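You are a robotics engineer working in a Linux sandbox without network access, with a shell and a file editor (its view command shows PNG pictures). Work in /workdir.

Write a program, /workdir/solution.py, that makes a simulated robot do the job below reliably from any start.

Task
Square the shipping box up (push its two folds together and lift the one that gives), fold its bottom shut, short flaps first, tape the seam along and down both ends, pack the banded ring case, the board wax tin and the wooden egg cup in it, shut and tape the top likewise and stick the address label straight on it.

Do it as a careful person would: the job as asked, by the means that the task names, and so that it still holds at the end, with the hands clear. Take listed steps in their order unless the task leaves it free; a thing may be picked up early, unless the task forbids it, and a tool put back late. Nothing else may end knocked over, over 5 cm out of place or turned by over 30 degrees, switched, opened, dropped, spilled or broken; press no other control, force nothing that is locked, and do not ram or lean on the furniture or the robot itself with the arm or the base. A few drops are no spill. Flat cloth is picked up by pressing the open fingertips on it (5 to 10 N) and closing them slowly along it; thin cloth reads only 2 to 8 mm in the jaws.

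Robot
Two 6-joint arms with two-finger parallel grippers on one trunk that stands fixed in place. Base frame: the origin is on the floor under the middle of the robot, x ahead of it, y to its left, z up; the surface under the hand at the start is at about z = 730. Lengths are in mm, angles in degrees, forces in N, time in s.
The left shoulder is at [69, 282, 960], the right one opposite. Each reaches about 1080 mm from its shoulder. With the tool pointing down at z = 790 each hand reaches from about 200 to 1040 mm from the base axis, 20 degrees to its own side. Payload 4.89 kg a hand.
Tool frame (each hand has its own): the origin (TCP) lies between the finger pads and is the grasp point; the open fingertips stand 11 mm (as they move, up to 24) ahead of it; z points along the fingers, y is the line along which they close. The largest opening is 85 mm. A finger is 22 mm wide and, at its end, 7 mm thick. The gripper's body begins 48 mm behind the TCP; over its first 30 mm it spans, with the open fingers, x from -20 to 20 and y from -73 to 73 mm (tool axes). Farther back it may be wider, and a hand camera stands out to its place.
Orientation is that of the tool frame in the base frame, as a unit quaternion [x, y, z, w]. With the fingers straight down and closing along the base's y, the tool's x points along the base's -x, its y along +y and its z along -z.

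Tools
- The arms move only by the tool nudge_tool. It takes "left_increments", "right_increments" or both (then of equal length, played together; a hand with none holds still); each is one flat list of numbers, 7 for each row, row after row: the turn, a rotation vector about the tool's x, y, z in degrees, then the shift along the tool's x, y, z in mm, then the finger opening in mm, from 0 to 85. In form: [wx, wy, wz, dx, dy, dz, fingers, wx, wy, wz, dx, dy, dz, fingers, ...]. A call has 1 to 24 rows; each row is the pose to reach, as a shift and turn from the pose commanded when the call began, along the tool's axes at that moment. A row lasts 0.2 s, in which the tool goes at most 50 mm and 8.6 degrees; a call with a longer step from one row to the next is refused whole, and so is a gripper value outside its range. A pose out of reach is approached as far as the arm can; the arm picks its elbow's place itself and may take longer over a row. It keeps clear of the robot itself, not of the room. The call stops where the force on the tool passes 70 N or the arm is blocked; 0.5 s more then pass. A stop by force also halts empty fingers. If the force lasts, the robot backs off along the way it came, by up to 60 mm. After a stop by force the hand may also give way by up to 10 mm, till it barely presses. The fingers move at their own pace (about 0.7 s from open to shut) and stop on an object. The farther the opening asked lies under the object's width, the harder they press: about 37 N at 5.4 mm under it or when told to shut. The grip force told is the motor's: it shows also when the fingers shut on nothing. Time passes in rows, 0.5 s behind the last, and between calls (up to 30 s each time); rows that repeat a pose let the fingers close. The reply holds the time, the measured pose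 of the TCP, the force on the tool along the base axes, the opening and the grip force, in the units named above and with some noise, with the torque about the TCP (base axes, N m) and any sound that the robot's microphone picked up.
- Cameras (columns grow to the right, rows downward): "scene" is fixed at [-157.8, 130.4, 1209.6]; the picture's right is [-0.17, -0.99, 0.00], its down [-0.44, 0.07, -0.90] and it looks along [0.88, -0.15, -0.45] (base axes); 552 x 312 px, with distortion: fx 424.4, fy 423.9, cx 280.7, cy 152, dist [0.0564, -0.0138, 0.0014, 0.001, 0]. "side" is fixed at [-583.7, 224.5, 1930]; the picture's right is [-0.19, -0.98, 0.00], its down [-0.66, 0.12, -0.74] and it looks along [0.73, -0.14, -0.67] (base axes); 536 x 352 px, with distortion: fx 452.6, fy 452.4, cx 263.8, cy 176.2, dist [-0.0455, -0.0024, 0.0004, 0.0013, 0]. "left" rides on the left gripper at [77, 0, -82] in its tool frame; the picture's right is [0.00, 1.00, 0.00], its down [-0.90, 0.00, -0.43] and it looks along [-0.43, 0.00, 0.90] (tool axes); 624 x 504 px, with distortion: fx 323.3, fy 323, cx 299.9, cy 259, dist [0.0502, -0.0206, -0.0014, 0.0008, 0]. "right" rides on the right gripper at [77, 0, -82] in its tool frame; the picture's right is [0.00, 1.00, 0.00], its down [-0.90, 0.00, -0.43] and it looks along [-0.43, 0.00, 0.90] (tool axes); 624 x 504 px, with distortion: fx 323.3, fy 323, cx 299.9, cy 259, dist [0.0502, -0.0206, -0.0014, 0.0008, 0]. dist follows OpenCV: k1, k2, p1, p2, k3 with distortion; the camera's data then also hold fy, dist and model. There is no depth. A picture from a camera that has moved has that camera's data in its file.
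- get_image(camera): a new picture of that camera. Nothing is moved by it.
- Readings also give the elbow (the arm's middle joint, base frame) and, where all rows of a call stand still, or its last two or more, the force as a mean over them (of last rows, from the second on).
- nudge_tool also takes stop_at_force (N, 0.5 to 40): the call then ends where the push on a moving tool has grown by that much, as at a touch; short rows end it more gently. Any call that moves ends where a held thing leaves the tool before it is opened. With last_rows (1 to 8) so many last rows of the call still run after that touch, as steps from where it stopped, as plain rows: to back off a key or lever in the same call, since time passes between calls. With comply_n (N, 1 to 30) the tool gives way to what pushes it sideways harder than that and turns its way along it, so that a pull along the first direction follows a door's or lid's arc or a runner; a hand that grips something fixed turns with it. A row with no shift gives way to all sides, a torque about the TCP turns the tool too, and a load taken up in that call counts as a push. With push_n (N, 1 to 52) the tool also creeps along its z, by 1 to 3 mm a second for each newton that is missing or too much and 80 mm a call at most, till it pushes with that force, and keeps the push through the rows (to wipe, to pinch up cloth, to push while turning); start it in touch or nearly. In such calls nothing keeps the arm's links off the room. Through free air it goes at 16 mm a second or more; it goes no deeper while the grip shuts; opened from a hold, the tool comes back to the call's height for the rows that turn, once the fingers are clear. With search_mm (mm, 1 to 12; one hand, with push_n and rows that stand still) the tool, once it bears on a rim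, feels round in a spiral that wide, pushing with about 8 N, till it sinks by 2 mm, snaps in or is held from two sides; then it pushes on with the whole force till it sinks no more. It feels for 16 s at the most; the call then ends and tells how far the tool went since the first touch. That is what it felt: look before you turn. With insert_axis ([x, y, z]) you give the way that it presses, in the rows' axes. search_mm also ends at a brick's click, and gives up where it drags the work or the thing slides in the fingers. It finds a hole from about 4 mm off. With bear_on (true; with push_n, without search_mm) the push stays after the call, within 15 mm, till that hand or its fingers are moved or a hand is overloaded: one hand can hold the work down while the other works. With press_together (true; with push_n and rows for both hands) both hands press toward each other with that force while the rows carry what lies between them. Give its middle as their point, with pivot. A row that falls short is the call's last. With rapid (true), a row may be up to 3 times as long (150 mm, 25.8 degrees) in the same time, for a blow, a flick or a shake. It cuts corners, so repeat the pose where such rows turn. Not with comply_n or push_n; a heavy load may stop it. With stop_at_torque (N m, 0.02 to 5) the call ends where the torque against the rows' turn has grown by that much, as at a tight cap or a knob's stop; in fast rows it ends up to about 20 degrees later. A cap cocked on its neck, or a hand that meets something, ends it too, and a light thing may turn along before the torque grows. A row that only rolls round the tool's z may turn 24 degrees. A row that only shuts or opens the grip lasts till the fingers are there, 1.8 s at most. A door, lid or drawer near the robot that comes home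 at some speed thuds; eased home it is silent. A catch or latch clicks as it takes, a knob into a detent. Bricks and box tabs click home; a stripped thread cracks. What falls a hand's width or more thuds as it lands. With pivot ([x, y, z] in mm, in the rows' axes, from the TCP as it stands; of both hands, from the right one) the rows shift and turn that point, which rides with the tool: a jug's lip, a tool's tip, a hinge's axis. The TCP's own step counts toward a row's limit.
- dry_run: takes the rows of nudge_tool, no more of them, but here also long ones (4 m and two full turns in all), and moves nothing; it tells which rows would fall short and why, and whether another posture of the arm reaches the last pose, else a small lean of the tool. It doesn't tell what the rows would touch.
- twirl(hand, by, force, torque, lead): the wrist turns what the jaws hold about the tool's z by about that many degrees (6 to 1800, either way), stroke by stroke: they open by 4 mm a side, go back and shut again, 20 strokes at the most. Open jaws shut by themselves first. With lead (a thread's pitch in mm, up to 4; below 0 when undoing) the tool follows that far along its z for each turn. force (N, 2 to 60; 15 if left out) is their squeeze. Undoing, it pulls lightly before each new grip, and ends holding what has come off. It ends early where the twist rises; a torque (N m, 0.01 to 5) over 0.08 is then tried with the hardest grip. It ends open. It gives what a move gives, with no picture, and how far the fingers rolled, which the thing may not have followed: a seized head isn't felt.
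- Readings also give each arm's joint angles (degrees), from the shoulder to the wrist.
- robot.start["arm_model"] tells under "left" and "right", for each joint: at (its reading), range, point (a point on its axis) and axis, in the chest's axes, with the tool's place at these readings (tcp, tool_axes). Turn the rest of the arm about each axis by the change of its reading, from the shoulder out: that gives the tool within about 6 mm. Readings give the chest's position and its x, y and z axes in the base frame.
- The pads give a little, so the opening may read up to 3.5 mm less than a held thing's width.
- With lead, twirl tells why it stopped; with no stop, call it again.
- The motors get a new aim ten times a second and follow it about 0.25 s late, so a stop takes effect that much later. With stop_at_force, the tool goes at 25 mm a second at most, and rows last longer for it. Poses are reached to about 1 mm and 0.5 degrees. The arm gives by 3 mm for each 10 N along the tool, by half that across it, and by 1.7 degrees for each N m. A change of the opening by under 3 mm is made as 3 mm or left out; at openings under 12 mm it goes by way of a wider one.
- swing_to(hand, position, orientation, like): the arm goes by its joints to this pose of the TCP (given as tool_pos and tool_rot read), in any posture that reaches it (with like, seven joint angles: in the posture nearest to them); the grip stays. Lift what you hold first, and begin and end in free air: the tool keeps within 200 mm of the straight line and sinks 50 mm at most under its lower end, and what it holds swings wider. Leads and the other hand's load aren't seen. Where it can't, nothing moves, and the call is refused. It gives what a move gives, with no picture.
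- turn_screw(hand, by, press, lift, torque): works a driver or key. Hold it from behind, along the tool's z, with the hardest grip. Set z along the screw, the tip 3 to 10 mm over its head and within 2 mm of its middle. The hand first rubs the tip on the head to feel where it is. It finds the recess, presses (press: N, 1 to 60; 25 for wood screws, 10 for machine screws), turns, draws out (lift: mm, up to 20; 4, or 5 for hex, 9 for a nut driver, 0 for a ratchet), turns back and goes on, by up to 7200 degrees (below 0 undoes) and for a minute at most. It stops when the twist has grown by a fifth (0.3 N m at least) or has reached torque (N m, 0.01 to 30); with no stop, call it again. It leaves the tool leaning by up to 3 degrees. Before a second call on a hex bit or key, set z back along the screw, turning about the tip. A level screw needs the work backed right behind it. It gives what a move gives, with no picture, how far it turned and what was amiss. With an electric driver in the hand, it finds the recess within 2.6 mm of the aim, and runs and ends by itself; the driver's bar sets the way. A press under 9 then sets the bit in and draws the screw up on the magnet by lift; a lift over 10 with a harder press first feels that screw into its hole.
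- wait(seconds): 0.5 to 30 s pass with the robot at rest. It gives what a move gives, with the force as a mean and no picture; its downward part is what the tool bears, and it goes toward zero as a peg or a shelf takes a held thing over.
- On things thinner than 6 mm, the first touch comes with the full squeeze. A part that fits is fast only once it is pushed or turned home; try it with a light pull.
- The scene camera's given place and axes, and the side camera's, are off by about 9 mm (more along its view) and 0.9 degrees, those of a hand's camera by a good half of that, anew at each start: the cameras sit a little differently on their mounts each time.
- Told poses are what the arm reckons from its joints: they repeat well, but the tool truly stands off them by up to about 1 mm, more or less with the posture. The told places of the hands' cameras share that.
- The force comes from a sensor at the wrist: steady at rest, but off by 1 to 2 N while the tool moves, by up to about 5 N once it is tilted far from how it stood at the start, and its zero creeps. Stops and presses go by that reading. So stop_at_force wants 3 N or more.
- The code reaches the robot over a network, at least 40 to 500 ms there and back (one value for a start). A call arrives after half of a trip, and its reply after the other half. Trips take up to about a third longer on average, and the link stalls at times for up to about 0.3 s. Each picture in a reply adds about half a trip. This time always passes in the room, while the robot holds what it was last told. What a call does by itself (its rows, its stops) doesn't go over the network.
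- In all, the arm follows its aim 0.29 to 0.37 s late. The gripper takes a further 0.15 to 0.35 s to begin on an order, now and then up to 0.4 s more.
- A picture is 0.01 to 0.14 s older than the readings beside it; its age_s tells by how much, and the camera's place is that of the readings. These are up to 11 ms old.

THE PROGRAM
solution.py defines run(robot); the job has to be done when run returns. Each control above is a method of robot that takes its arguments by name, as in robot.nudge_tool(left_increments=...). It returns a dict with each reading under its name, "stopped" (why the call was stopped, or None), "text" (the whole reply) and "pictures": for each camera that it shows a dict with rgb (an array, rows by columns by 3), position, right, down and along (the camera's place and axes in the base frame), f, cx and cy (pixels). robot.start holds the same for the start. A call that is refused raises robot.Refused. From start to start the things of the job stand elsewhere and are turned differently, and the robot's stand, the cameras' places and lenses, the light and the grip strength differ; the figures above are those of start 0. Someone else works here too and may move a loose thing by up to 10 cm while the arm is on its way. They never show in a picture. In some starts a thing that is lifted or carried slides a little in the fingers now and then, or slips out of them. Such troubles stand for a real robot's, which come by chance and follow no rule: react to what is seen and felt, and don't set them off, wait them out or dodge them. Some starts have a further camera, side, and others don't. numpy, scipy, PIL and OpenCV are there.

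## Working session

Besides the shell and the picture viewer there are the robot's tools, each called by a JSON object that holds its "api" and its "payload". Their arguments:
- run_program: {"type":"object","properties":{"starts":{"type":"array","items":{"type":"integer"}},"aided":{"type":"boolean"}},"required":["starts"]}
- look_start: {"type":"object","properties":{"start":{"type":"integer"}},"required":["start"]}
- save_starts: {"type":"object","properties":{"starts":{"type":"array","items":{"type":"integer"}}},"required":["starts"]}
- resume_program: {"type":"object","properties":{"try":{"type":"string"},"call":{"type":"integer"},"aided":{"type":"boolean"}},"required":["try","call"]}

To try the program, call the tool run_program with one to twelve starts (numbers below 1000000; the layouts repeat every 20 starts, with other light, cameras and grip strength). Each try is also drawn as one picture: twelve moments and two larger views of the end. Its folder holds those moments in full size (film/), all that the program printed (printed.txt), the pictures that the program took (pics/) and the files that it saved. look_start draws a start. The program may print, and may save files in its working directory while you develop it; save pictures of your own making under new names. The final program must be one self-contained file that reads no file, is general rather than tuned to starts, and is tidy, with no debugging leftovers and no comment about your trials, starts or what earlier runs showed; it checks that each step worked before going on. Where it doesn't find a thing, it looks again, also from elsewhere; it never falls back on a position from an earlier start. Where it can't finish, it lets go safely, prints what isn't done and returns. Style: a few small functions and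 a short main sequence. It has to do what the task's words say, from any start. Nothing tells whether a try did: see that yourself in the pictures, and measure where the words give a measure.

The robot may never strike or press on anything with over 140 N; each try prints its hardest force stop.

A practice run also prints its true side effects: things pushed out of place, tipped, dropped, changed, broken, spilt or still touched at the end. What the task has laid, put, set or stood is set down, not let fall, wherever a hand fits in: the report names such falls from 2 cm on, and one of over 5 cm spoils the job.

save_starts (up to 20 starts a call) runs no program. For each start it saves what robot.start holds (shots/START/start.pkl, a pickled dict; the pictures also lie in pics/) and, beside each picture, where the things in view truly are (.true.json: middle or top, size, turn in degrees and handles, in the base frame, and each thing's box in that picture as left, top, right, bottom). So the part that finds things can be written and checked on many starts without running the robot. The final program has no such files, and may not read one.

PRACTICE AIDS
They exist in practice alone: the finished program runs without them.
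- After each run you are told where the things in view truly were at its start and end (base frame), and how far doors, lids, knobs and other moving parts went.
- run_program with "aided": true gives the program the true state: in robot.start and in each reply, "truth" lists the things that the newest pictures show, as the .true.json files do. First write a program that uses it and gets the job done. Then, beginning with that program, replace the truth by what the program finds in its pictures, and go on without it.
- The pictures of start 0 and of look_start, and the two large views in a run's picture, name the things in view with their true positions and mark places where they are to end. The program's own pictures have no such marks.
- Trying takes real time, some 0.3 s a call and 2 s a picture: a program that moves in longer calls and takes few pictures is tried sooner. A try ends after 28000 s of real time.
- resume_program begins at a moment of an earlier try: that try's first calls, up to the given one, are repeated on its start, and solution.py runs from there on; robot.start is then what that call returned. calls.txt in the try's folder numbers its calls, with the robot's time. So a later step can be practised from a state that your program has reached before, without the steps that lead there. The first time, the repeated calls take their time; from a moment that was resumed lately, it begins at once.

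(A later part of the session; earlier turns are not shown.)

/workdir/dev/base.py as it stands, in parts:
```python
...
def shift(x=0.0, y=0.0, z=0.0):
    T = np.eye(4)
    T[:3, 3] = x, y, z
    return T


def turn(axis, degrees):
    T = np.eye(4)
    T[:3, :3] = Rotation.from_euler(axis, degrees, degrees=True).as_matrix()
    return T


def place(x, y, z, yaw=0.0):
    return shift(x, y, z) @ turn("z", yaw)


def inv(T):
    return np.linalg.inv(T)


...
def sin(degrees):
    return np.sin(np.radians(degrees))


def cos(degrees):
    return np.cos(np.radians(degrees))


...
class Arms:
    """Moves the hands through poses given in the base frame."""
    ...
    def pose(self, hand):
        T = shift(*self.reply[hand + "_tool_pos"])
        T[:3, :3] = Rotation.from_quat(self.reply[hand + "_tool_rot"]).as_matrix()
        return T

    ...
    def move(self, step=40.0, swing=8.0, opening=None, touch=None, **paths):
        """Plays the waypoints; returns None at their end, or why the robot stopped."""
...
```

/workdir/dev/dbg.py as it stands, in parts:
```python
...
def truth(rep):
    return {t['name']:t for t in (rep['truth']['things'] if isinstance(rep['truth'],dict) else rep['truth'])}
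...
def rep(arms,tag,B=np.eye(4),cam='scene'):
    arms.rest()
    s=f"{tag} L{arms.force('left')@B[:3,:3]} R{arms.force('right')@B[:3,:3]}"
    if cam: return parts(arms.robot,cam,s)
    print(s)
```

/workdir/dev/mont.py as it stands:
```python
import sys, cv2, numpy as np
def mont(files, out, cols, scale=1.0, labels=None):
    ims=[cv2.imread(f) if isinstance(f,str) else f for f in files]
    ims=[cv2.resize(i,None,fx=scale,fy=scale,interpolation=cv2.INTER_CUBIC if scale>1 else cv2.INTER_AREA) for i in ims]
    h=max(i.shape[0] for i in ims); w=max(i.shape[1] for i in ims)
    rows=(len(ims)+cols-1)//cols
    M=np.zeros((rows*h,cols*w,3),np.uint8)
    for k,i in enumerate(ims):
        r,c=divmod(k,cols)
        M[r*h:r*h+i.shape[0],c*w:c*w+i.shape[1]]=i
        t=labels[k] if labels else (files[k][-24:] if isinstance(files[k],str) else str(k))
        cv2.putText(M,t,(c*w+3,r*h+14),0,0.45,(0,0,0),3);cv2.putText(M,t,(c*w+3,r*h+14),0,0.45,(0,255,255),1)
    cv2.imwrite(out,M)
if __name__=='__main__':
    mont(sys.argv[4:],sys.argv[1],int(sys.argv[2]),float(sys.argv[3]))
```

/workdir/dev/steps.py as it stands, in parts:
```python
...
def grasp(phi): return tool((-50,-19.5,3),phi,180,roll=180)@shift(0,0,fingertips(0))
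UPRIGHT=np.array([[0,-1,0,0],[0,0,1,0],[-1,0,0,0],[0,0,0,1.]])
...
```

```bash
cd /workdir; ls; ls dev runs; cat dev/base.py; cat dev/dbg.py; cat dev/steps.py; cat dev/e12.py
```

```text
dev
pics
runs
shots
solution.py
start0
tmp
dev:
base.py
cam.py
dbg.py
e1.py
e10.py
e11.py
e12.py
e2.py
e3.py
e4.py
e5.py
e6.py
e7.py
e8.py
e9.py
kin.py
lay.py
lib0.py
mont.py
steps.py

runs:
002_start12
003_start12
004_start7
005_start7
006_start7
007_start7
008_start7
009_start12
010_start12
011_start12
012_start7
013_start7
014_start7
015_start7
016_start7
017_start7
018_start7
019_start7
020_start7
021_start7
import cv2
import numpy as np
from scipy.spatial.transform import Rotation

HANDS = ("left", "right")
TABLE = 730.0


# ---------------------------------------------------------------- geometry

def unit(v):
    return np.asarray(v, float) / np.linalg.norm(v)


def shift(x=0.0, y=0.0, z=0.0):
    T = np.eye(4)
    T[:3, 3] = x, y, z
    return T


def turn(axis, degrees):
    T = np.eye(4)
    T[:3, :3] = Rotation.from_euler(axis, degrees, degrees=True).as_matrix()
    return T


def place(x, y, z, yaw=0.0):
    return shift(x, y, z) @ turn("z", yaw)


def inv(T):
    return np.linalg.inv(T)


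def apply(T, points):
    return np.asarray(points, float) @ T[:3, :3].T + T[:3, 3]


def yaw_of(T):
    return np.degrees(np.arctan2(T[1, 0], T[0, 0]))


def wrap(angle, period=360.0):
    return (angle + period / 2) % period - period / 2


def sin(degrees):
    return np.sin(np.radians(degrees))


def cos(degrees):
    return np.cos(np.radians(degrees))


def apart(A, B):
    """Distance and angle between two poses."""
    return np.linalg.norm(A[:3, 3] - B[:3, 3]), np.degrees(Rotation.from_matrix(A[:3, :3].T @ B[:3, :3]).magnitude())


def fingertips(opening):
    """How far the fingertips stand ahead of the TCP."""
    return np.sqrt(57.5 ** 2 - (opening / 2 - 5.5) ** 2) - 33


def tool(point, lean=0.0, side=0.0, opening=0.0, roll=0.0, edge=0.0):
    """Tool pose with the fingertips at a point and the wrist leaning toward the bearing `side`.

    With no roll the camera is on the side leant to; `edge` picks a point along the tool's x.
    """
    return (shift(*point) @ turn("z", side) @ turn("y", lean) @ turn("x", 180) @ turn("z", roll)
            @ shift(-edge, 0, -fingertips(opening)))


# ---------------------------------------------------------------- arms

MIRROR = np.diag([1.0, -1.0, 1.0, 1.0])
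LIMITS = np.array([[-170, 170], [-95, 112], [2, 164], [-66, 273], [-170, 170], [-175, 175]])


def joints(hand, T):
    """Joint angles for a tool pose, in the arm's usual posture."""
    T = shift(-60, 420, -960) @ (MIRROR @ T @ MIRROR if hand == "left" else T)
    wrist = T[:3, 3] - 242 * T[:3, 2]
    q1 = np.degrees(np.arctan2(wrist[1], wrist[0]) - np.arcsin(134 / np.hypot(*wrist[:2])))
    T = turn("z", -q1) @ T
    x, z = T[:3, 0], T[:3, 2]
    a = unit(np.cross([0, 1, 0], z))
    c = T[:3, 3] - 242 * z + 100 * a
    q3 = np.arccos(np.clip((c[0] ** 2 + c[2] ** 2 - 425 ** 2 - 392 ** 2) / (2 * 425 * 392), -1, 1))
    q2 = np.arctan2(c[0], c[2]) - np.arctan2(392 * np.sin(q3), 425 + 392 * np.cos(q3))
    q4 = (np.degrees(q2 + q3 + np.arctan2(-a[2], -a[0])) + 66) % 360 - 66
    return np.array([q1, *np.degrees([q2, q3]), q4, *np.degrees([np.arccos(z[1]), np.arctan2(x @ np.cross(z, a), x @ a)])])


def forward(hand, q):
    """Tool pose for joint angles."""
    T = (shift(60, -420, 960) @ turn("z", q[0]) @ turn("y", q[1]) @ shift(z=425) @ turn("y", q[2]) @ shift(0, 134, 392)
         @ turn("y", -q[3]) @ shift(100) @ turn("x", 90 - q[4]) @ turn("z", -q[5]) @ turn("y", 180) @ shift(z=242))
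    return MIRROR @ T @ MIRROR if hand == "left" else T


def between(hand, A, B, s):
    """A pose on the way from A to B; wide turns follow the joints, which keeps the arm within its range."""
    T = shift(*((1 - s) * A[:3, 3] + s * B[:3, 3]))
    if apart(A, B)[1] > 40 and s < 1:
        J = forward(hand, (1 - s) * joints(hand, A) + s * joints(hand, B))
        return shift(z=max(0.0, T[2, 3] - J[2, 3])) @ J
    T[:3, :3] = A[:3, :3] @ Rotation.from_rotvec(s * Rotation.from_matrix(A[:3, :3].T @ B[:3, :3]).as_rotvec()).as_matrix()
    return T


class Arms:
    """Moves the hands through poses given in the base frame."""

    def __init__(self, robot):
        self.robot = robot
        self.reply = robot.start
        self.aim = {h: self.pose(h) for h in HANDS}
        self.opening = {h: min(85.0, self.width(h)) for h in HANDS}

    def pose(self, hand):
        T = shift(*self.reply[hand + "_tool_pos"])
        T[:3, :3] = Rotation.from_quat(self.reply[hand + "_tool_rot"]).as_matrix()
        return T

    def width(self, hand):
        return self.reply[hand + "_gripper_width"]

    def force(self, hand):
        return np.array(self.reply.get(hand + "_mean force", self.reply[hand + "_wrist_force"]))

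    def rest(self, seconds=0.5):
        self.reply = self.robot.wait(seconds=seconds)

    def rows(self, paths, step, swing):
        """Cuts the ways through the waypoints into rows, the hands keeping pace with each other."""
        rows = [{h: self.aim[h] for h in paths}]
        for k in range(max(map(len, paths.values()))):
            start = rows[-1]
            goal = {h: p[min(k, len(p) - 1)] for h, p in paths.items()}
            count = 1
            while True:
                leg = [start] + [{h: between(h, start[h], goal[h], (i + 1) / count) for h in paths} for i in range(count)]
                excess = max(max(d / step, a / swing) for p, q in zip(leg, leg[1:]) for d, a in (apart(p[h], q[h]) for h in paths))
                if excess <= 1.001 or count > 200:
                    break
                count = max(count + 1, int(count * excess))
            rows += leg[1:]
        return rows[1:]

    def move(self, step=40.0, swing=8.0, opening=None, touch=None, **paths):
        """Plays the waypoints; returns None at their end, or why the robot stopped."""
        paths = {h: p if isinstance(p, list) else [p] for h, p in paths.items()}
        if opening is not None:
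            self.opening.update({h: opening for h in paths})
        rows = self.rows(paths, step, swing)
        while rows:
            batch, rows = rows[:24], rows[24:]
            call = {} if touch is None else {"stop_at_force": touch}
            for h in paths:
                steps = [inv(self.aim[h]) @ row[h] for row in batch]
                call[h + "_increments"] = [float(v) for D in steps for v in (
                    *Rotation.from_matrix(D[:3, :3]).as_rotvec(degrees=True), *D[:3, 3], self.opening[h])]
            self.reply = self.robot.nudge_tool(**call)
            stopped = self.reply["stopped"]
            for h in paths:
                self.aim[h] = self.pose(h) if stopped else batch[-1][h]
            if stopped:
                if touch is None: print("STOPPED", stopped)
                if touch is not None or "left the tool" not in stopped:
                    return stopped
                nearest = np.argmin([sum(sum(apart(row[h], self.aim[h])) for h in paths) for row in batch])
                rows = batch[nearest + 1:] + rows
            if "sound" in self.reply["text"]: print("SOUND", [l for l in self.reply["text"].splitlines() if "sound" in l])
            for h in paths:
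                if apart(self.aim[h], self.pose(h))[0] > 5 + np.linalg.norm(self.force(h)) * 0.6:
                    print("SHORT", h, np.array(apart(self.aim[h], self.pose(h))), self.reply[h + "_joint angles"], self.reply["text"][:300])
                    self.aim[h] = self.pose(h)
        return None

    def settle(self):
        """Takes the measured poses as the commanded ones; for hands that touch nothing."""
        self.aim = {h: self.pose(h) for h in HANDS}

np.set_printoptions(precision=1, suppress=True, linewidth=200)
def truth(rep):
    return {t['name']:t for t in (rep['truth']['things'] if isinstance(rep['truth'],dict) else rep['truth'])}
def parts(robot,cam='scene',tag=''):
    t=truth(robot.get_image(camera=cam))
    s=' '.join(f"{''.join(w[0] for w in n.split()[2:])}={v['now']:.0f}" for n,v in sorted(t.items()) if 'now' in v and (abs(v['now'])>0.5))
    b=t.get('shipping box')
    print(tag,'T',s,(b['centre'],b['yaw'],b['tilt']) if b else '')
    return t
def rep(arms,tag,B=np.eye(4),cam='scene'):
    arms.rest()
    s=f"{tag} L{arms.force('left')@B[:3,:3]} R{arms.force('right')@B[:3,:3]}"
    if cam: return parts(arms.robot,cam,s)
    print(s)
def sides(B):
    s=B[1,0]>0
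    return {h:(0 if s==(h=='left') else 180) for h in HANDS}
def clamp(B, lean, gap, opening=50):
    return {h:B@turn('x',lean)@turn('z',s)@tool((98.5+gap,0,0),26,0,opening,edge=-11) for h,s in sides(B).items()}
def flap_point(hinge, angle, r, off):
    return np.array(hinge)+r*np.array([-sin(angle),cos(angle)])+off*np.array([cos(angle),sin(angle)])
def folder(B, angle, r=42, off=0, lean=35):
    p=flap_point((97,42),angle,r,off+1.5+11*abs(cos(angle+lean)))
    return {h:B@turn('z',s)@tool((p[0],0,p[1]),lean) for h,s in sides(B).items()}
def seq(*L): return {h:[l[h] for l in L] for h in HANDS}
def up(c,z): return {h:shift(0,0,z)@T for h,T in c.items()}
def grasp(phi): return tool((-50,-19.5,3),phi,180,roll=180)@shift(0,0,fingertips(0))
UPRIGHT=np.array([[0,-1,0,0],[0,0,1,0],[-1,0,0,0],[0,0,0,1.]])
def shut(a,B):
    a.move(opening=0,**seq(up(folder(B,0,off=25),0)))
    a.move(step=8,**seq(*[folder(B,t) for t in list(range(0,129,8))+list(range(110,29,-20))],folder(B,0,off=25))); rep(a,'short',B)
    a.move(opening=50,**clamp(B,0,25))
    a.move(step=6,**clamp(B,0,-2)); rep(a,'clamp',B)
    a.move(step=10,**clamp(B,0,25))
    a.move(**up(clamp(B,0,25),160)); a.settle()
    def rf(t,dz=0):
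        lean=np.interp(t,[0,50],[12,35])
        p=flap_point((67,45.5),t,np.interp(t,[0,20,55,90],[65,65,64,48]),1.5+11*max(0,-cos(t+lean)))
        return B@tool((-45,p[0],p[1]+dz),lean,90)
    hold=lambda z: B@tool((0,-32,z),5,-90,85)
    a.move(right=[rf(0,40),rf(0,10)],opening=0)
    a.move(right=rf(0,-10),step=2,touch=4); rep(a,'edge',B); print(inv(B)@a.pose('right')@shift(0,0,fingertips(0))[:,3])
    a.move(right=shift(0,0,-3)@a.aim['right']); rep(a,'pinned',B)
    a.move(left=[hold(170)],opening=85)
    a.move(left=hold(80),step=20)
    a.move(left=hold(18),step=8); rep(a,'held',B)
    last=0
    for top in (20,45,65):
        a.move(step=6,right=[rf(t,np.interp(t,[0,30],[-4,-2.5])) for t in range(last,top+1,5)]); rep(a,top,B); last=top
    a.move(step=6,right=[rf(t,np.interp(t,[65,90],[-2.5,-7])) for t in range(last,91,5)]); rep(a,90,B)
    a.move(left=hold(150),step=15); rep(a,'left up',B)
    def lf(t,off=0,dz=0):
        p=flap_point((67,45.5),t,40,off+1.5)
        return B@tool((45,-p[0]+25,p[1]+dz),15,0,50,edge=11)
    a.move(left=[shift(0,0,70)@lf(0,15)],opening=50)
    a.move(left=lf(0,15),step=15)
    a.move(step=6,left=[lf(t) for t in range(0,91,5)]+[lf(90,dz=-10)]); rep(a,'both',B)
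    a.move(right=[shift(0,0,15)@a.aim['right'],B@shift(-60,100,100)@inv(B)@a.aim['right']],step=15); rep(a,'right off',B)
def run(robot):
    a=Arms(robot)
    B=place(652,-80,841.5,-90)
    a.move(opening=50,**seq(up(clamp(B,0,30),150),clamp(B,0,30)))
    a.move(step=6,**clamp(B,0,-2))
    hold={h:inv(B)@a.aim[h] for h in HANDS}
    W=place(641,-82,841.5,-45)
    a.move(step=15,swing=6,**{h:[P@hold[h] for P in [shift(0,0,15)@B,shift(0,0,15)@W,W]] for h in HANDS}); rep(a,'set',W)
    B=W@turn('z',180)
    a.move(step=5,**clamp(B,0,30))
    shut(a,B)
    G=place(1013,-204,757,55.5)
    a.move(right=[shift(-100,-60,230)@G@grasp(44),shift(0,0,120)@G@grasp(44)],opening=50); a.move(right=G@grasp(44),step=15)
    a.move(right=G@grasp(44),opening=0); print(a.width('right'))
    a.move(right=[shift(0,0,150)@G@grasp(44),shift(-100,-60,230)@G@grasp(44)],step=20)
    gun=lambda x,z,lean: B@shift(x,0,z)@turn('y',lean)@UPRIGHT@shift(-141.5,50.5,0)@grasp(46)
    a.move(right=gun(-200,60,-10),step=25,swing=6); print(a.reply['right_joint angles'])
    a.move(right=gun(-130,-10,-10),step=20); rep(a,'ready',B)
    print(truth(robot.get_image(camera='right')).get('red tape gun'))
```

```bash
cd /workdir; tail -20 runs/021_start7/calls.txt; cat runs/021_start7/printed.txt | tail -40; ls runs/021_start7/pics | tail -20
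```

```text
156 196.7 s get_image
157 199.8 s nudge_tool
158 201.6 s nudge_tool
159 206.9 s nudge_tool
160 208.0 s wait
161 208.0 s get_image
162 211.0 s nudge_tool
163 212.0 s wait
164 212.1 s get_image
165 217.6 s nudge_tool
166 218.9 s nudge_tool
167 221.3 s nudge_tool
168 222.8 s nudge_tool
169 226.7 s nudge_tool
170 232.2 s nudge_tool
171 233.7 s nudge_tool
172 235.4 s nudge_tool
173 236.4 s wait
174 236.5 s get_image
175 236.6 s get_image
set L[-6.7 -0.4  1.3] R[ 7.5 -0.4 -0.8] T bbf=1 bw=90 ftf=1 lbf=1 ltf=1 lw=90 rbf=1 rw=90 ([594.0, -129.0, 842.0], -45.0, 90)
short L[ 1.2  0.6 -0.1] R[-0.4  1.1 -1.4] T bbf=-2 bw=93 fbf=-1 lbf=60 ltf=1 lw=87 rbf=60 rw=87 ([593.0, -127.0, 841.0], -45.0, 90)
clamp L[ 8.3  0.7 -0.7] R[-7.6  0.1 -1.8] T bbf=-2 bw=90 fbf=-1 ftf=1 lbf=60 ltf=1 lw=90 rbf=60 rw=90 ([595.0, -129.0, 842.0], -45.0, 90)
edge L[ 1.1  0.2 -0.3] R[-0.7 -0.2  0.5] T bbf=-2 bw=94 fbf=-1 ftf=1 lbf=60 ltf=1 lw=86 rbf=60 rw=86 ([593.0, -127.0, 841.0], -44.0, 90)
[-44.4  67.7 111.6   1. ]
pinned L[ 1.1  0.2 -0.3] R[-0.1  0.7  5.6] T bbf=-2 bw=94 fbf=-1 ftf=1 lbf=60 ltf=1 lw=86 rbf=60 rw=86 ([593.0, -127.0, 841.0], -44.0, 90)
held L[0.3 0.2 4.9] R[-2.4  0.2  5.3] T bbf=-2 bw=93 fbf=-1 ftf=1 lbf=117 ltf=1 lw=87 rbf=111 rw=87 ([595.0, -128.0, 841.0], -46.0, 90)
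20 L[ 0.2 -2.6  4.6] R[-3.1  2.9 10.5] T bbf=-2 btf=1 bw=93 fbf=17 lbf=118 ltf=1 lw=87 rbf=112 rw=87 ([595.0, -127.0, 841.0], -46.0, 90)
45 L[ 0.1 -1.1  4.3] R[-2.2  1.   6.8] T bbf=-2 btf=1 bw=93 fbf=43 lbf=118 ltf=1 lw=87 rbf=112 rw=87 ([595.0, -127.0, 841.0], -46.0, 90)
65 L[ 0.1 -0.5  4.1] R[-1.6  0.2  7.4] T bbf=-2 bw=93 fbf=63 ftf=1 lbf=119 ltf=1 lw=87 rbf=112 rw=87 ([595.0, -127.0, 841.0], -46.0, 90)
90 L[-0.   2.3  4. ] R[-2.2 -3.9 13.3] T bbf=-2 btf=-1 bw=93 fbf=91 ftf=2 lbf=119 ltf=1 lw=87 rbf=112 rw=87 ([594.0, -129.0, 841.0], -46.0, 90)
left up L[-0.   0.1 -0.2] R[-1.8 -1.1 14.6] T bbf=-2 btf=-1 bw=93 fbf=91 ftf=3 lbf=99 lw=87 rbf=99 rw=87 ([593.0, -129.0, 841.0], -46.0, 90)
both L[ 3.   0.3 16.1] R[-1.9  0.2 14.6] T bbf=90 bw=93 fbf=90 ftf=3 lbf=92 ltf=1 lw=87 rbf=92 rw=87 ([592.0, -130.0, 841.0], -45.0, 90)
right off L[ 3.5  0.4 16. ] R[-1.7 -0.1  0.4] T bbf=90 bw=93 fbf=90 ftf=2 lbf=92 ltf=1 lw=87 rbf=92 rw=87 ([593.0, -129.0, 841.0], -45.0, 90)
22.6
[-10.9, 26.5, 0.0, 81.7, 129.7, 49.7, -43.5]
ready L[ 3.   0.3 16.1] R[-2.9  1.  -3.6] T bbf=90 bw=93 fbf=90 ftf=2 lbf=90 ltf=1 lw=87 rbf=90 rw=87 ([594.0, -129.0, 841.0], -45.0, 90)
{'name': 'red tape gun', 'centre': [779.0, -231.0, 963.0], 'size': [307.0, 125.0, 58.0], 'yaw': 147.0, 'tilt': 88, 'foot_top_z': [800.0, 1126.0], 'handles': [[782.0, -228.0, 1058.0]]}
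171_scene.json
171_scene.png
174_scene.json
174_scene.png
177_scene.json
177_scene.png
180_scene.json
180_scene.png
183_scene.json
183_scene.png
186_scene.json
186_scene.png
192_scene.json
192_scene.png
195_scene.json
195_scene.png
206_scene.json
206_scene.png
207_right.json
207_right.png
```

View /workdir/runs/021_start7/pics/206_scene.png

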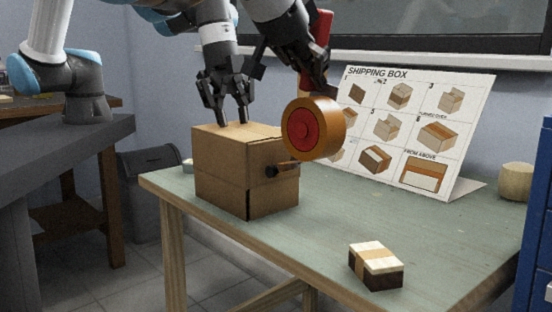

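View /workdir/runs/021_start7/pics/207_right.png

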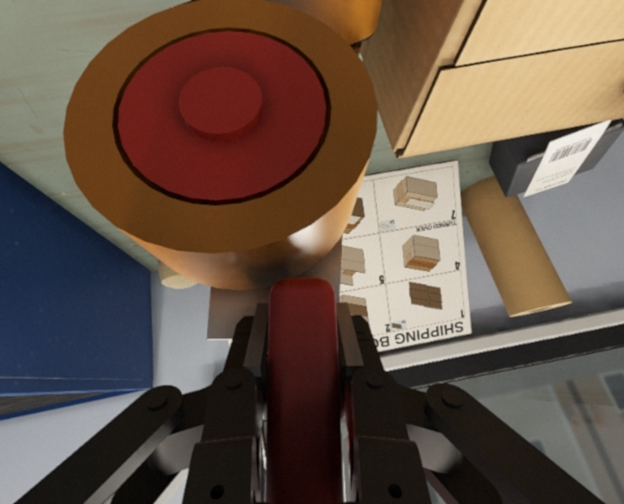

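View /workdir/runs/021_start7/film.png

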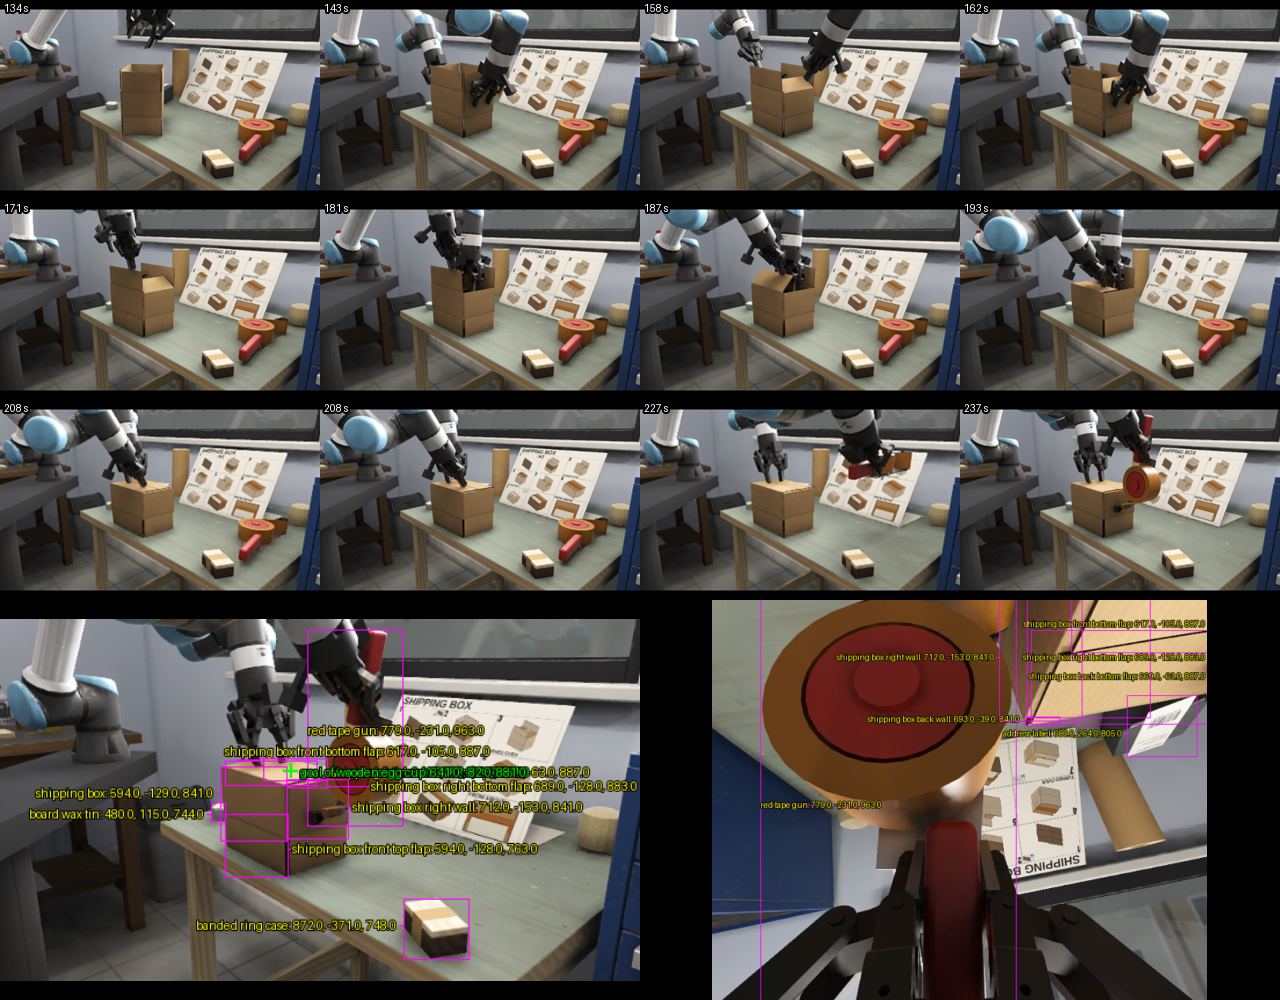

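```bash
cd /workdir; cat > dev/e13.py <<'E'
def run(robot):
    a=Arms(robot)
    B=place(643,-84,841.5,135)
    gun=lambda x,z,lean: B@shift(x,0,z)@turn('y',lean)@UPRIGHT@shift(-141.5,50.5,0)@grasp(46)
    def where(): 
        T=inv(B)@a.pose('right')@inv(UPRIGHT@shift(-141.5,50.5,0)@grasp(46)); return T[:3,3]
    a.opening['right']=0; a.opening['left']=50
    def R(tag,cam='scene'):
        rep(a,f'{tag} {where()}',B,cam)
    print(a.move(right=gun(-100,-10,-10),step=2,touch=3)); R('touch')
    print(a.reply['text'])
    x=where()[0]+3
    a.move(right=gun(x,-10,-10),step=2); R('press')
    a.move(right=gun(x,15,-10),step=4); R('up')
    a.move(right=gun(x,45,-5),step=4); R('up')
    for t in (30,60,90):
        a.move(right=[gun(x+8-8*cos(s),45+8*sin(s),-5+s*.5) for s in range(t-20,t+1,10)],step=4,swing=4); R(t)
    a.move(right=gun(-70,53,45),step=4,swing=4); R('top')
    t=truth(robot.get_image(camera='right'))
    for v in t.values(): print(v)
    robot.get_image(camera='left')
E
cat dev/base.py dev/dbg.py dev/steps.py dev/e13.py > solution.py
```

```text
(no output)
```

{"api": "resume_program", "payload": {"try": "runs/021_start7", "call": 173, "aided": true}}

```text
start 7: the program ran to its end; ended at 267 s after 26 calls; force stops 0; side effects: parcel back bottom is still touched; parcel front bottom is still touched; parcel gun is still touched; picture: runs/022_start7/film.png
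truly, at the start (base frame, mm): shipping box middle [640.0, 17.0, 732.0], turned -60.0 degrees; banded ring case middle [872.0, -371.0, 748.0], turned -71.0 degrees; shipping box inside top [606.0, -3.0, 798.0], turned -60.0 degrees; board wax tin middle [480.0, 115.0, 744.0], turned 84.0 degrees; wooden egg cup middle [539.0, 216.0, 750.0], turned 129.0 degrees; address label middle [680.0, 264.0, 805.0], turned -22.0 degrees; label feeder middle [681.0, 267.0, 767.0], turned -22.0 degrees; shipping box back bottom flap middle [637.0, -135.0, 740.0], turned to 0.0 degrees (shut 90.0, open 0.0); shipping box right bottom flap middle [656.0, -159.0, 734.0], turned to -0.0 degrees (shut 90.0, open 0.0); shipping box left wall middle [625.0, 43.0, 738.0], turned to 2.0 degrees (shut 90.0, open 0.0); shipping box left bottom flap middle [560.0, 5.0, 738.0], turned to 0.0 degrees (shut 90.0, open 0.0); shipping box left top flap middle [690.0, 81.0, 738.0], turned to 0.0 degrees (shut 90.0, open 0.0); shipping box back wall middle [705.0, -95.0, 740.0], turned to 178.0 degrees (shut 90.0, open 0.0); shipping box right wall middle [721.0, -122.0, 734.0], turned to 2.0 degrees (shut 90.0, open 0.0); shipping box front bottom flap middle [572.0, -23.0, 732.0], turned to 0.0 degrees (shut 90.0, open 0.0); shipping box front top flap middle [708.0, 57.0, 732.0], turned to 0.0 degrees (shut 90.0, open 0.0)
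truly, at the end (base frame, mm): shipping box middle [591.0, -130.0, 841.0], turned -47.0 degrees; banded ring case middle [872.0, -371.0, 748.0], turned -71.0 degrees; shipping box inside top [640.0, -84.0, 881.0], turned -47.0 degrees; board wax tin middle [480.0, 115.0, 744.0], turned 84.0 degrees; wooden egg cup middle [539.0, 216.0, 750.0], turned 129.0 degrees; address label middle [680.0, 264.0, 805.0], turned -22.0 degrees; shipping box left bottom flap middle [596.0, -37.0, 884.0], turned to 89.4 degrees (shut 90.0, open 0.0); shipping box back bottom flap middle [664.0, -61.0, 890.0], turned to 85.1 degrees (shut 90.0, open 0.0); shipping box front bottom flap middle [615.0, -107.0, 889.0], turned to 86.5 degrees (shut 90.0, open 0.0); red tape gun middle [675.0, -126.0, 1036.0], turned -48.0 degrees; shipping box left wall middle [574.0, -13.0, 841.0], turned to 90.1 degrees (shut 90.0, open 0.0); shipping box back wall middle [688.0, -39.0, 841.0], turned to 89.9 degrees (shut 90.0, open 0.0); shipping box right bottom flap middle [683.0, -131.0, 884.0], turned to 89.4 degrees (shut 90.0, open 0.0); shipping box right wall middle [705.0, -155.0, 841.0], turned to 90.1 degrees (shut 90.0, open 0.0); shipping box left top flap middle [574.0, -14.0, 767.0], turned to 1.3 degrees (shut 90.0, open 0.0); shipping box back top flap middle [688.0, -39.0, 763.0], turned to 1.0 degrees (shut 90.0, open 0.0)
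truly, parts that move: shipping box back bottom flap turns from 90 (shut) to 0 (open) degrees: 0 at the start, -1.5 to 90.4 on the way, 85.1 at the end; shipping box right bottom flap turns from 90 (shut) to 0 (open) degrees: -0 at the start, -0 to 112.3 on the way, 89.4 at the end; shipping box left wall turns from 90 (shut) to 0 (open) degrees: 2 at the start, 2 to 90.1 on the way, 90.1 at the end; shipping box left bottom flap turns from 90 (shut) to 0 (open) degrees: 0 at the start, 0 to 119 on the way, 89.4 at the end; shipping box left top flap turns from 90 (shut) to 0 (open) degrees: 0 at the start, 0 to 1.4 on the way, 1.3 at the end; shipping box back wall turns from 90 (shut) to 0 (open) degrees: 178 at the start, 89.9 to 178 on the way, 89.9 at the end; shipping box right wall turns from 90 (shut) to 0 (open) degrees: 2 at the start, 2 to 90.1 on the way, 90.1 at the end; shipping box front bottom flap turns from 90 (shut) to 0 (open) degrees: 0 at the start, -1.3 to 91.2 on the way, 86.5 at the end
entre': [480.0, 115.0, 744.0], 'size': [56.0, 56.0, 28.0], 'yaw': 84.0, 'tilt': 0, 'foot_top_z': [730.0, 758.0]}
{'name': 'wooden egg cup', 'centre': [539.0, 216.0, 750.0], 'size': [46.0, 45.0, 40.0], 'yaw': 129.0, 'tilt': 0, 'foot_top_z': [730.0, 770.0]}
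{'name': 'address label', 'centre': [680.0, 264.0, 805.0], 'size': [62.0, 160.0, 0.0], 'yaw': -22.0, 'tilt': 0, 'foot_top_z': [804.0, 806.0]}
{'name': 'shipping box left bottom flap', 'centre': [596.0, -37.0, 884.0], 'handles': [[628.0, -41.0, 884.0]], 'moves': 'turns', 'axis': [0.73, 0.68, 0.0], 'pivot': [574.0, -13.0, 883.0], 'now': 89.4, 'shut_open': [90.0, 0.0]}
{'name': 'shipping box back bottom flap', 'centre': [664.0, -61.0, 890.0], 'handles': [[667.0, -100.0, 892.0]], 'moves': 'turns', 'axis': [0.68, -0.73, 0.0], 'pivot': [688.0, -39.0, 887.0], 'now': 85.1, 'shut_open': [90.0, 0.0]}
{'name': 'shipping box front bottom flap', 'centre': [615.0, -107.0, 889.0], 'handles': [[612.0, -68.0, 891.0]], 'moves': 'turns', 'axis': [-0.68, 0.73, 0.0], 'pivot': [591.0, -130.0, 887.0], 'now': 86.5, 'shut_open': [90.0, 0.0]}
{'name': 'red tape gun', 'centre': [675.0, -126.0, 1036.0], 'size': [307.0, 125.0, 58.0], 'yaw': -48.0, 'tilt': 89, 'foot_top_z': [877.0, 1196.0], 'handles': [[626.0, -73.0, 1098.0]]}
{'name': 'shipping box left wall', 'centre': [574.0, -13.0, 841.0], 'moves': 'turns', 'axis': [0.0, 0.0, 1.0], 'pivot': [623.0, 30.0, 841.0], 'now': 90.1, 'shut_open': [90.0, 0.0]}
{'name': 'shipping box back wall', 'centre': [688.0, -39.0, 841.0], 'moves': 'turns', 'axis': [0.0, 0.0, 1.0], 'pivot': [751.0, -110.0, 841.0], 'now': 89.9, 'shut_open': [90.0, 0.0]}
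{'name': 'shipping box right bottom flap', 'centre': [683.0, -131.0, 884.0], 'handles': [[651.0, -127.0, 884.0]], 'moves': 'turns', 'axis': [-0.73, -0.68, 0.0], 'pivot': [705.0, -155.0, 883.0], 'now': 89.4, 'shut_open': [90.0, 0.0]}
{'name': 'shipping box right wall', 'centre': [705.0, -155.0, 841.0], 'moves': 'turns', 'axis': [0.0, 0.0, 1.0], 'pivot': [656.0, -198.0, 841.0], 'now': 90.1, 'shut_open': [90.0, 0.0]}
{'name': 'shipping box left top flap', 'centre': [574.0, -14.0, 767.0], 'handles': [[575.0, -14.0, 742.0]], 'moves': 'turns', 'axis': [-0.73, -0.68, 0.0], 'pivot': [574.0, -13.0, 800.0], 'now': 1.3, 'shut_open': [90.0, 0.0]}
{'name': 'shipping box back top flap', 'centre': [688.0, -39.0, 763.0], 'handles': [[688.0, -39.0, 738.0]], 'moves': 'turns', 'axis': [-0.68, 0.73, 0.0], 'pivot': [688.0, -39.0, 796.0], 'now': 1.0, 'shut_open': [90.0, 0.0]}
```

```bash
cd /workdir; grep -v "^{" runs/022_start7/printed.txt; ls runs/022_start7/pics | grep png | tail -12; python3 dev/mont.py tmp/m.png 3 1.0 $(ls runs/022_start7/pics/*scene.png | tail -8)
```

```text
stopped in row 12 (right hand): the force on the tool changed by as much as was asked; the commanded pose now lies on the row's line, as far along as the tool got
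touch [-111.7    0.7  -11.1] L[ 2.6 -0.   6.9] R[-3.8  0.8 -3.9] T bbf=86 bw=93 fbf=86 ftf=2 lbf=90 ltf=1 lw=87 rbf=90 rw=87 ([594.0, -129.0, 841.0], -45.0, 90)
t: 240.4
left_tool_pos: [614.3, -52.6, 913.9]
left_tool_rot: [0.379, 0.916, -0.049, 0.124]
left_wrist_force: [-2.0, 1.8, 6.8]
left_mean force: [-1.84, 1.87, 6.86]
left_ft_torque: [0.01, 0.0, -0.01]
left_gripper_width: 50.7
left_finger_force: 0.3
left_joint angles: [28.5, 30.9, 0.0, 90.2, 135.8, 85.9, -16.0]
left_elbow: [249.0, 310.0, 1324.1]
right_tool_pos: [763.9, -209.3, 1014.2]
right_tool_rot: [-0.323, 0.867, 0.212, 0.315]
right_wrist_force: [2.1, -3.4, -3.9]
right_mean force: [2.09, -3.29, -3.89]
right_ft_torque: [0.03, 0.01, 0.31]
right_gripper_width: 22.6
right_finger_force: 31.5
right_joint angles: [-5.9, 23.8, 0.0, 98.0, 147.8, 52.4, -37.8]
right_elbow: [230.9, -430.8, 1348.9]
chest position: [-0.0, 0.1, 960.0]
chest axes: [[1.0, 0.0, 0.0001], [0.0, 1.0, 0.0], [-0.0001, 0.0, 1.0]]
press [-111.6   -0.2  -10.9] L[ 2.8 -0.   6.9] R[-6.2  1.2 -4. ] T bbf=86 bw=93 fbf=86 ftf=2 lbf=90 ltf=1 lw=87 rbf=90 rw=87 ([594.0, -129.0, 841.0], -45.0, 90)
up [-111.8   -0.7   14.3] L[ 2.7 -0.   6.9] R[-6.   1.4 -4.3] T bbf=86 bw=93 fbf=86 ftf=2 lbf=90 ltf=1 lw=87 rbf=90 rw=87 ([594.0, -129.0, 841.0], -45.0, 90)
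up [-111.1   -1.1   44.6] L[2.7 0.  7. ] R[-6.4  0.6 -3.4] T bbf=86 bw=93 fbf=86 ftf=2 lbf=90 ltf=1 lw=87 rbf=90 rw=87 ([594.0, -129.0, 841.0], -45.0, 90)
30 [-108.4   -0.    49.9] L[ 2.5 -0.   6.9] R[-5.6  0.5 -1.3] T bbf=86 bw=93 fbf=86 ftf=2 lbf=90 ltf=1 lw=87 rbf=90 rw=87 ([594.0, -129.0, 841.0], -45.0, 90)
60 [-107.8    0.9   52.1] L[ 2.5 -0.1  7.3] R[-7.8  0.6 -3.4] T bbf=86 btf=1 bw=92 fbf=86 lbf=90 ltf=1 lw=88 rbf=90 rw=88 ([593.0, -129.0, 841.0], -46.0, 90)
90 [-102.7    0.3   53.1] L[2.7 0.3 6.3] R[-13.8   2.9  -1.3] T bbf=85 btf=1 bw=90 fbf=86 lbf=89 ltf=1 lw=90 rbf=89 rw=90 ([591.0, -130.0, 841.0], -47.0, 90)
SHORT right [52.8  6.6] [20.0, 14.8, 0.0, 115.7, 186.3, 96.3, -44.3] t: 265.3
left_tool_pos: [614.4, -52.4, 914.3]
left_tool_rot: [0.379, 0.916, -0.049, 0.124]
left_wrist_force: [-2.0, 1.5, 6.5]
left_ft_torque: [0.03, 0.04, 0.0]
left_gripper_width: 50.3
left_finger_force: 1.5
left_joint angles: [28.4, 30.9, 0.0, 90.2, 135.9, 85.8, -16.1]
left_elbow: [249.1, 309.9, 13
top [-102.7    0.4   53.1] L[2.6 0.3 6.4] R[-13.8   2.9  -1.3] T bbf=85 btf=1 bw=90 fbf=86 lbf=89 ltf=1 lw=90 rbf=89 rw=90 ([591.0, -130.0, 841.0], -47.0, 90)
213_scene.png
216_scene.png
219_scene.png
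222_scene.png
225_scene.png
228_scene.png
231_scene.png
234_scene.png
235_right.png
236_left.png
```

View /workdir/tmp/m.png

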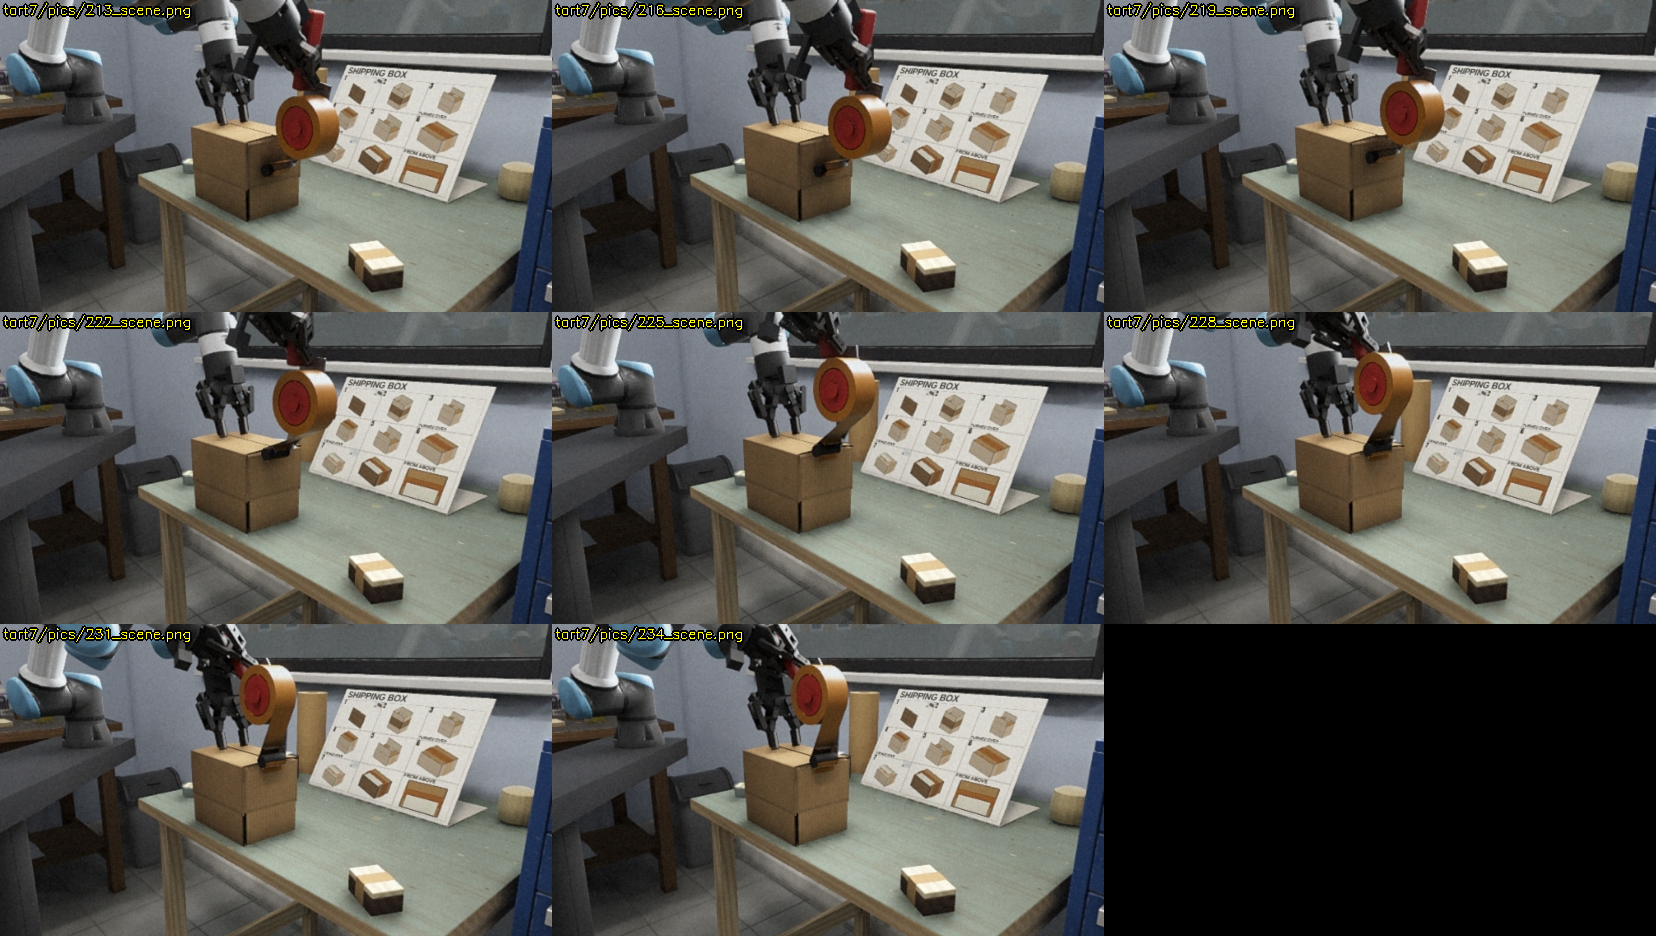

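```bash
cd /workdir; python3 - <<'E'
import cv2,numpy as np
ims=[]
for n in (216,219,222,225,228,231):
    im=cv2.imread(f'runs/022_start7/pics/{n}_scene.png')[80:220,220:350]
    ims.append(cv2.resize(im,None,fx=4,fy=4,interpolation=cv2.INTER_CUBIC))
cv2.imwrite('tmp/m.png',np.vstack([np.hstack(ims[:3]),np.hstack(ims[3:])]))
E
python3 dev/mont.py tmp/m2.png 2 1.0 runs/022_start7/pics/235_right.png runs/022_start7/pics/236_left.png
```

```text
(no output)
```

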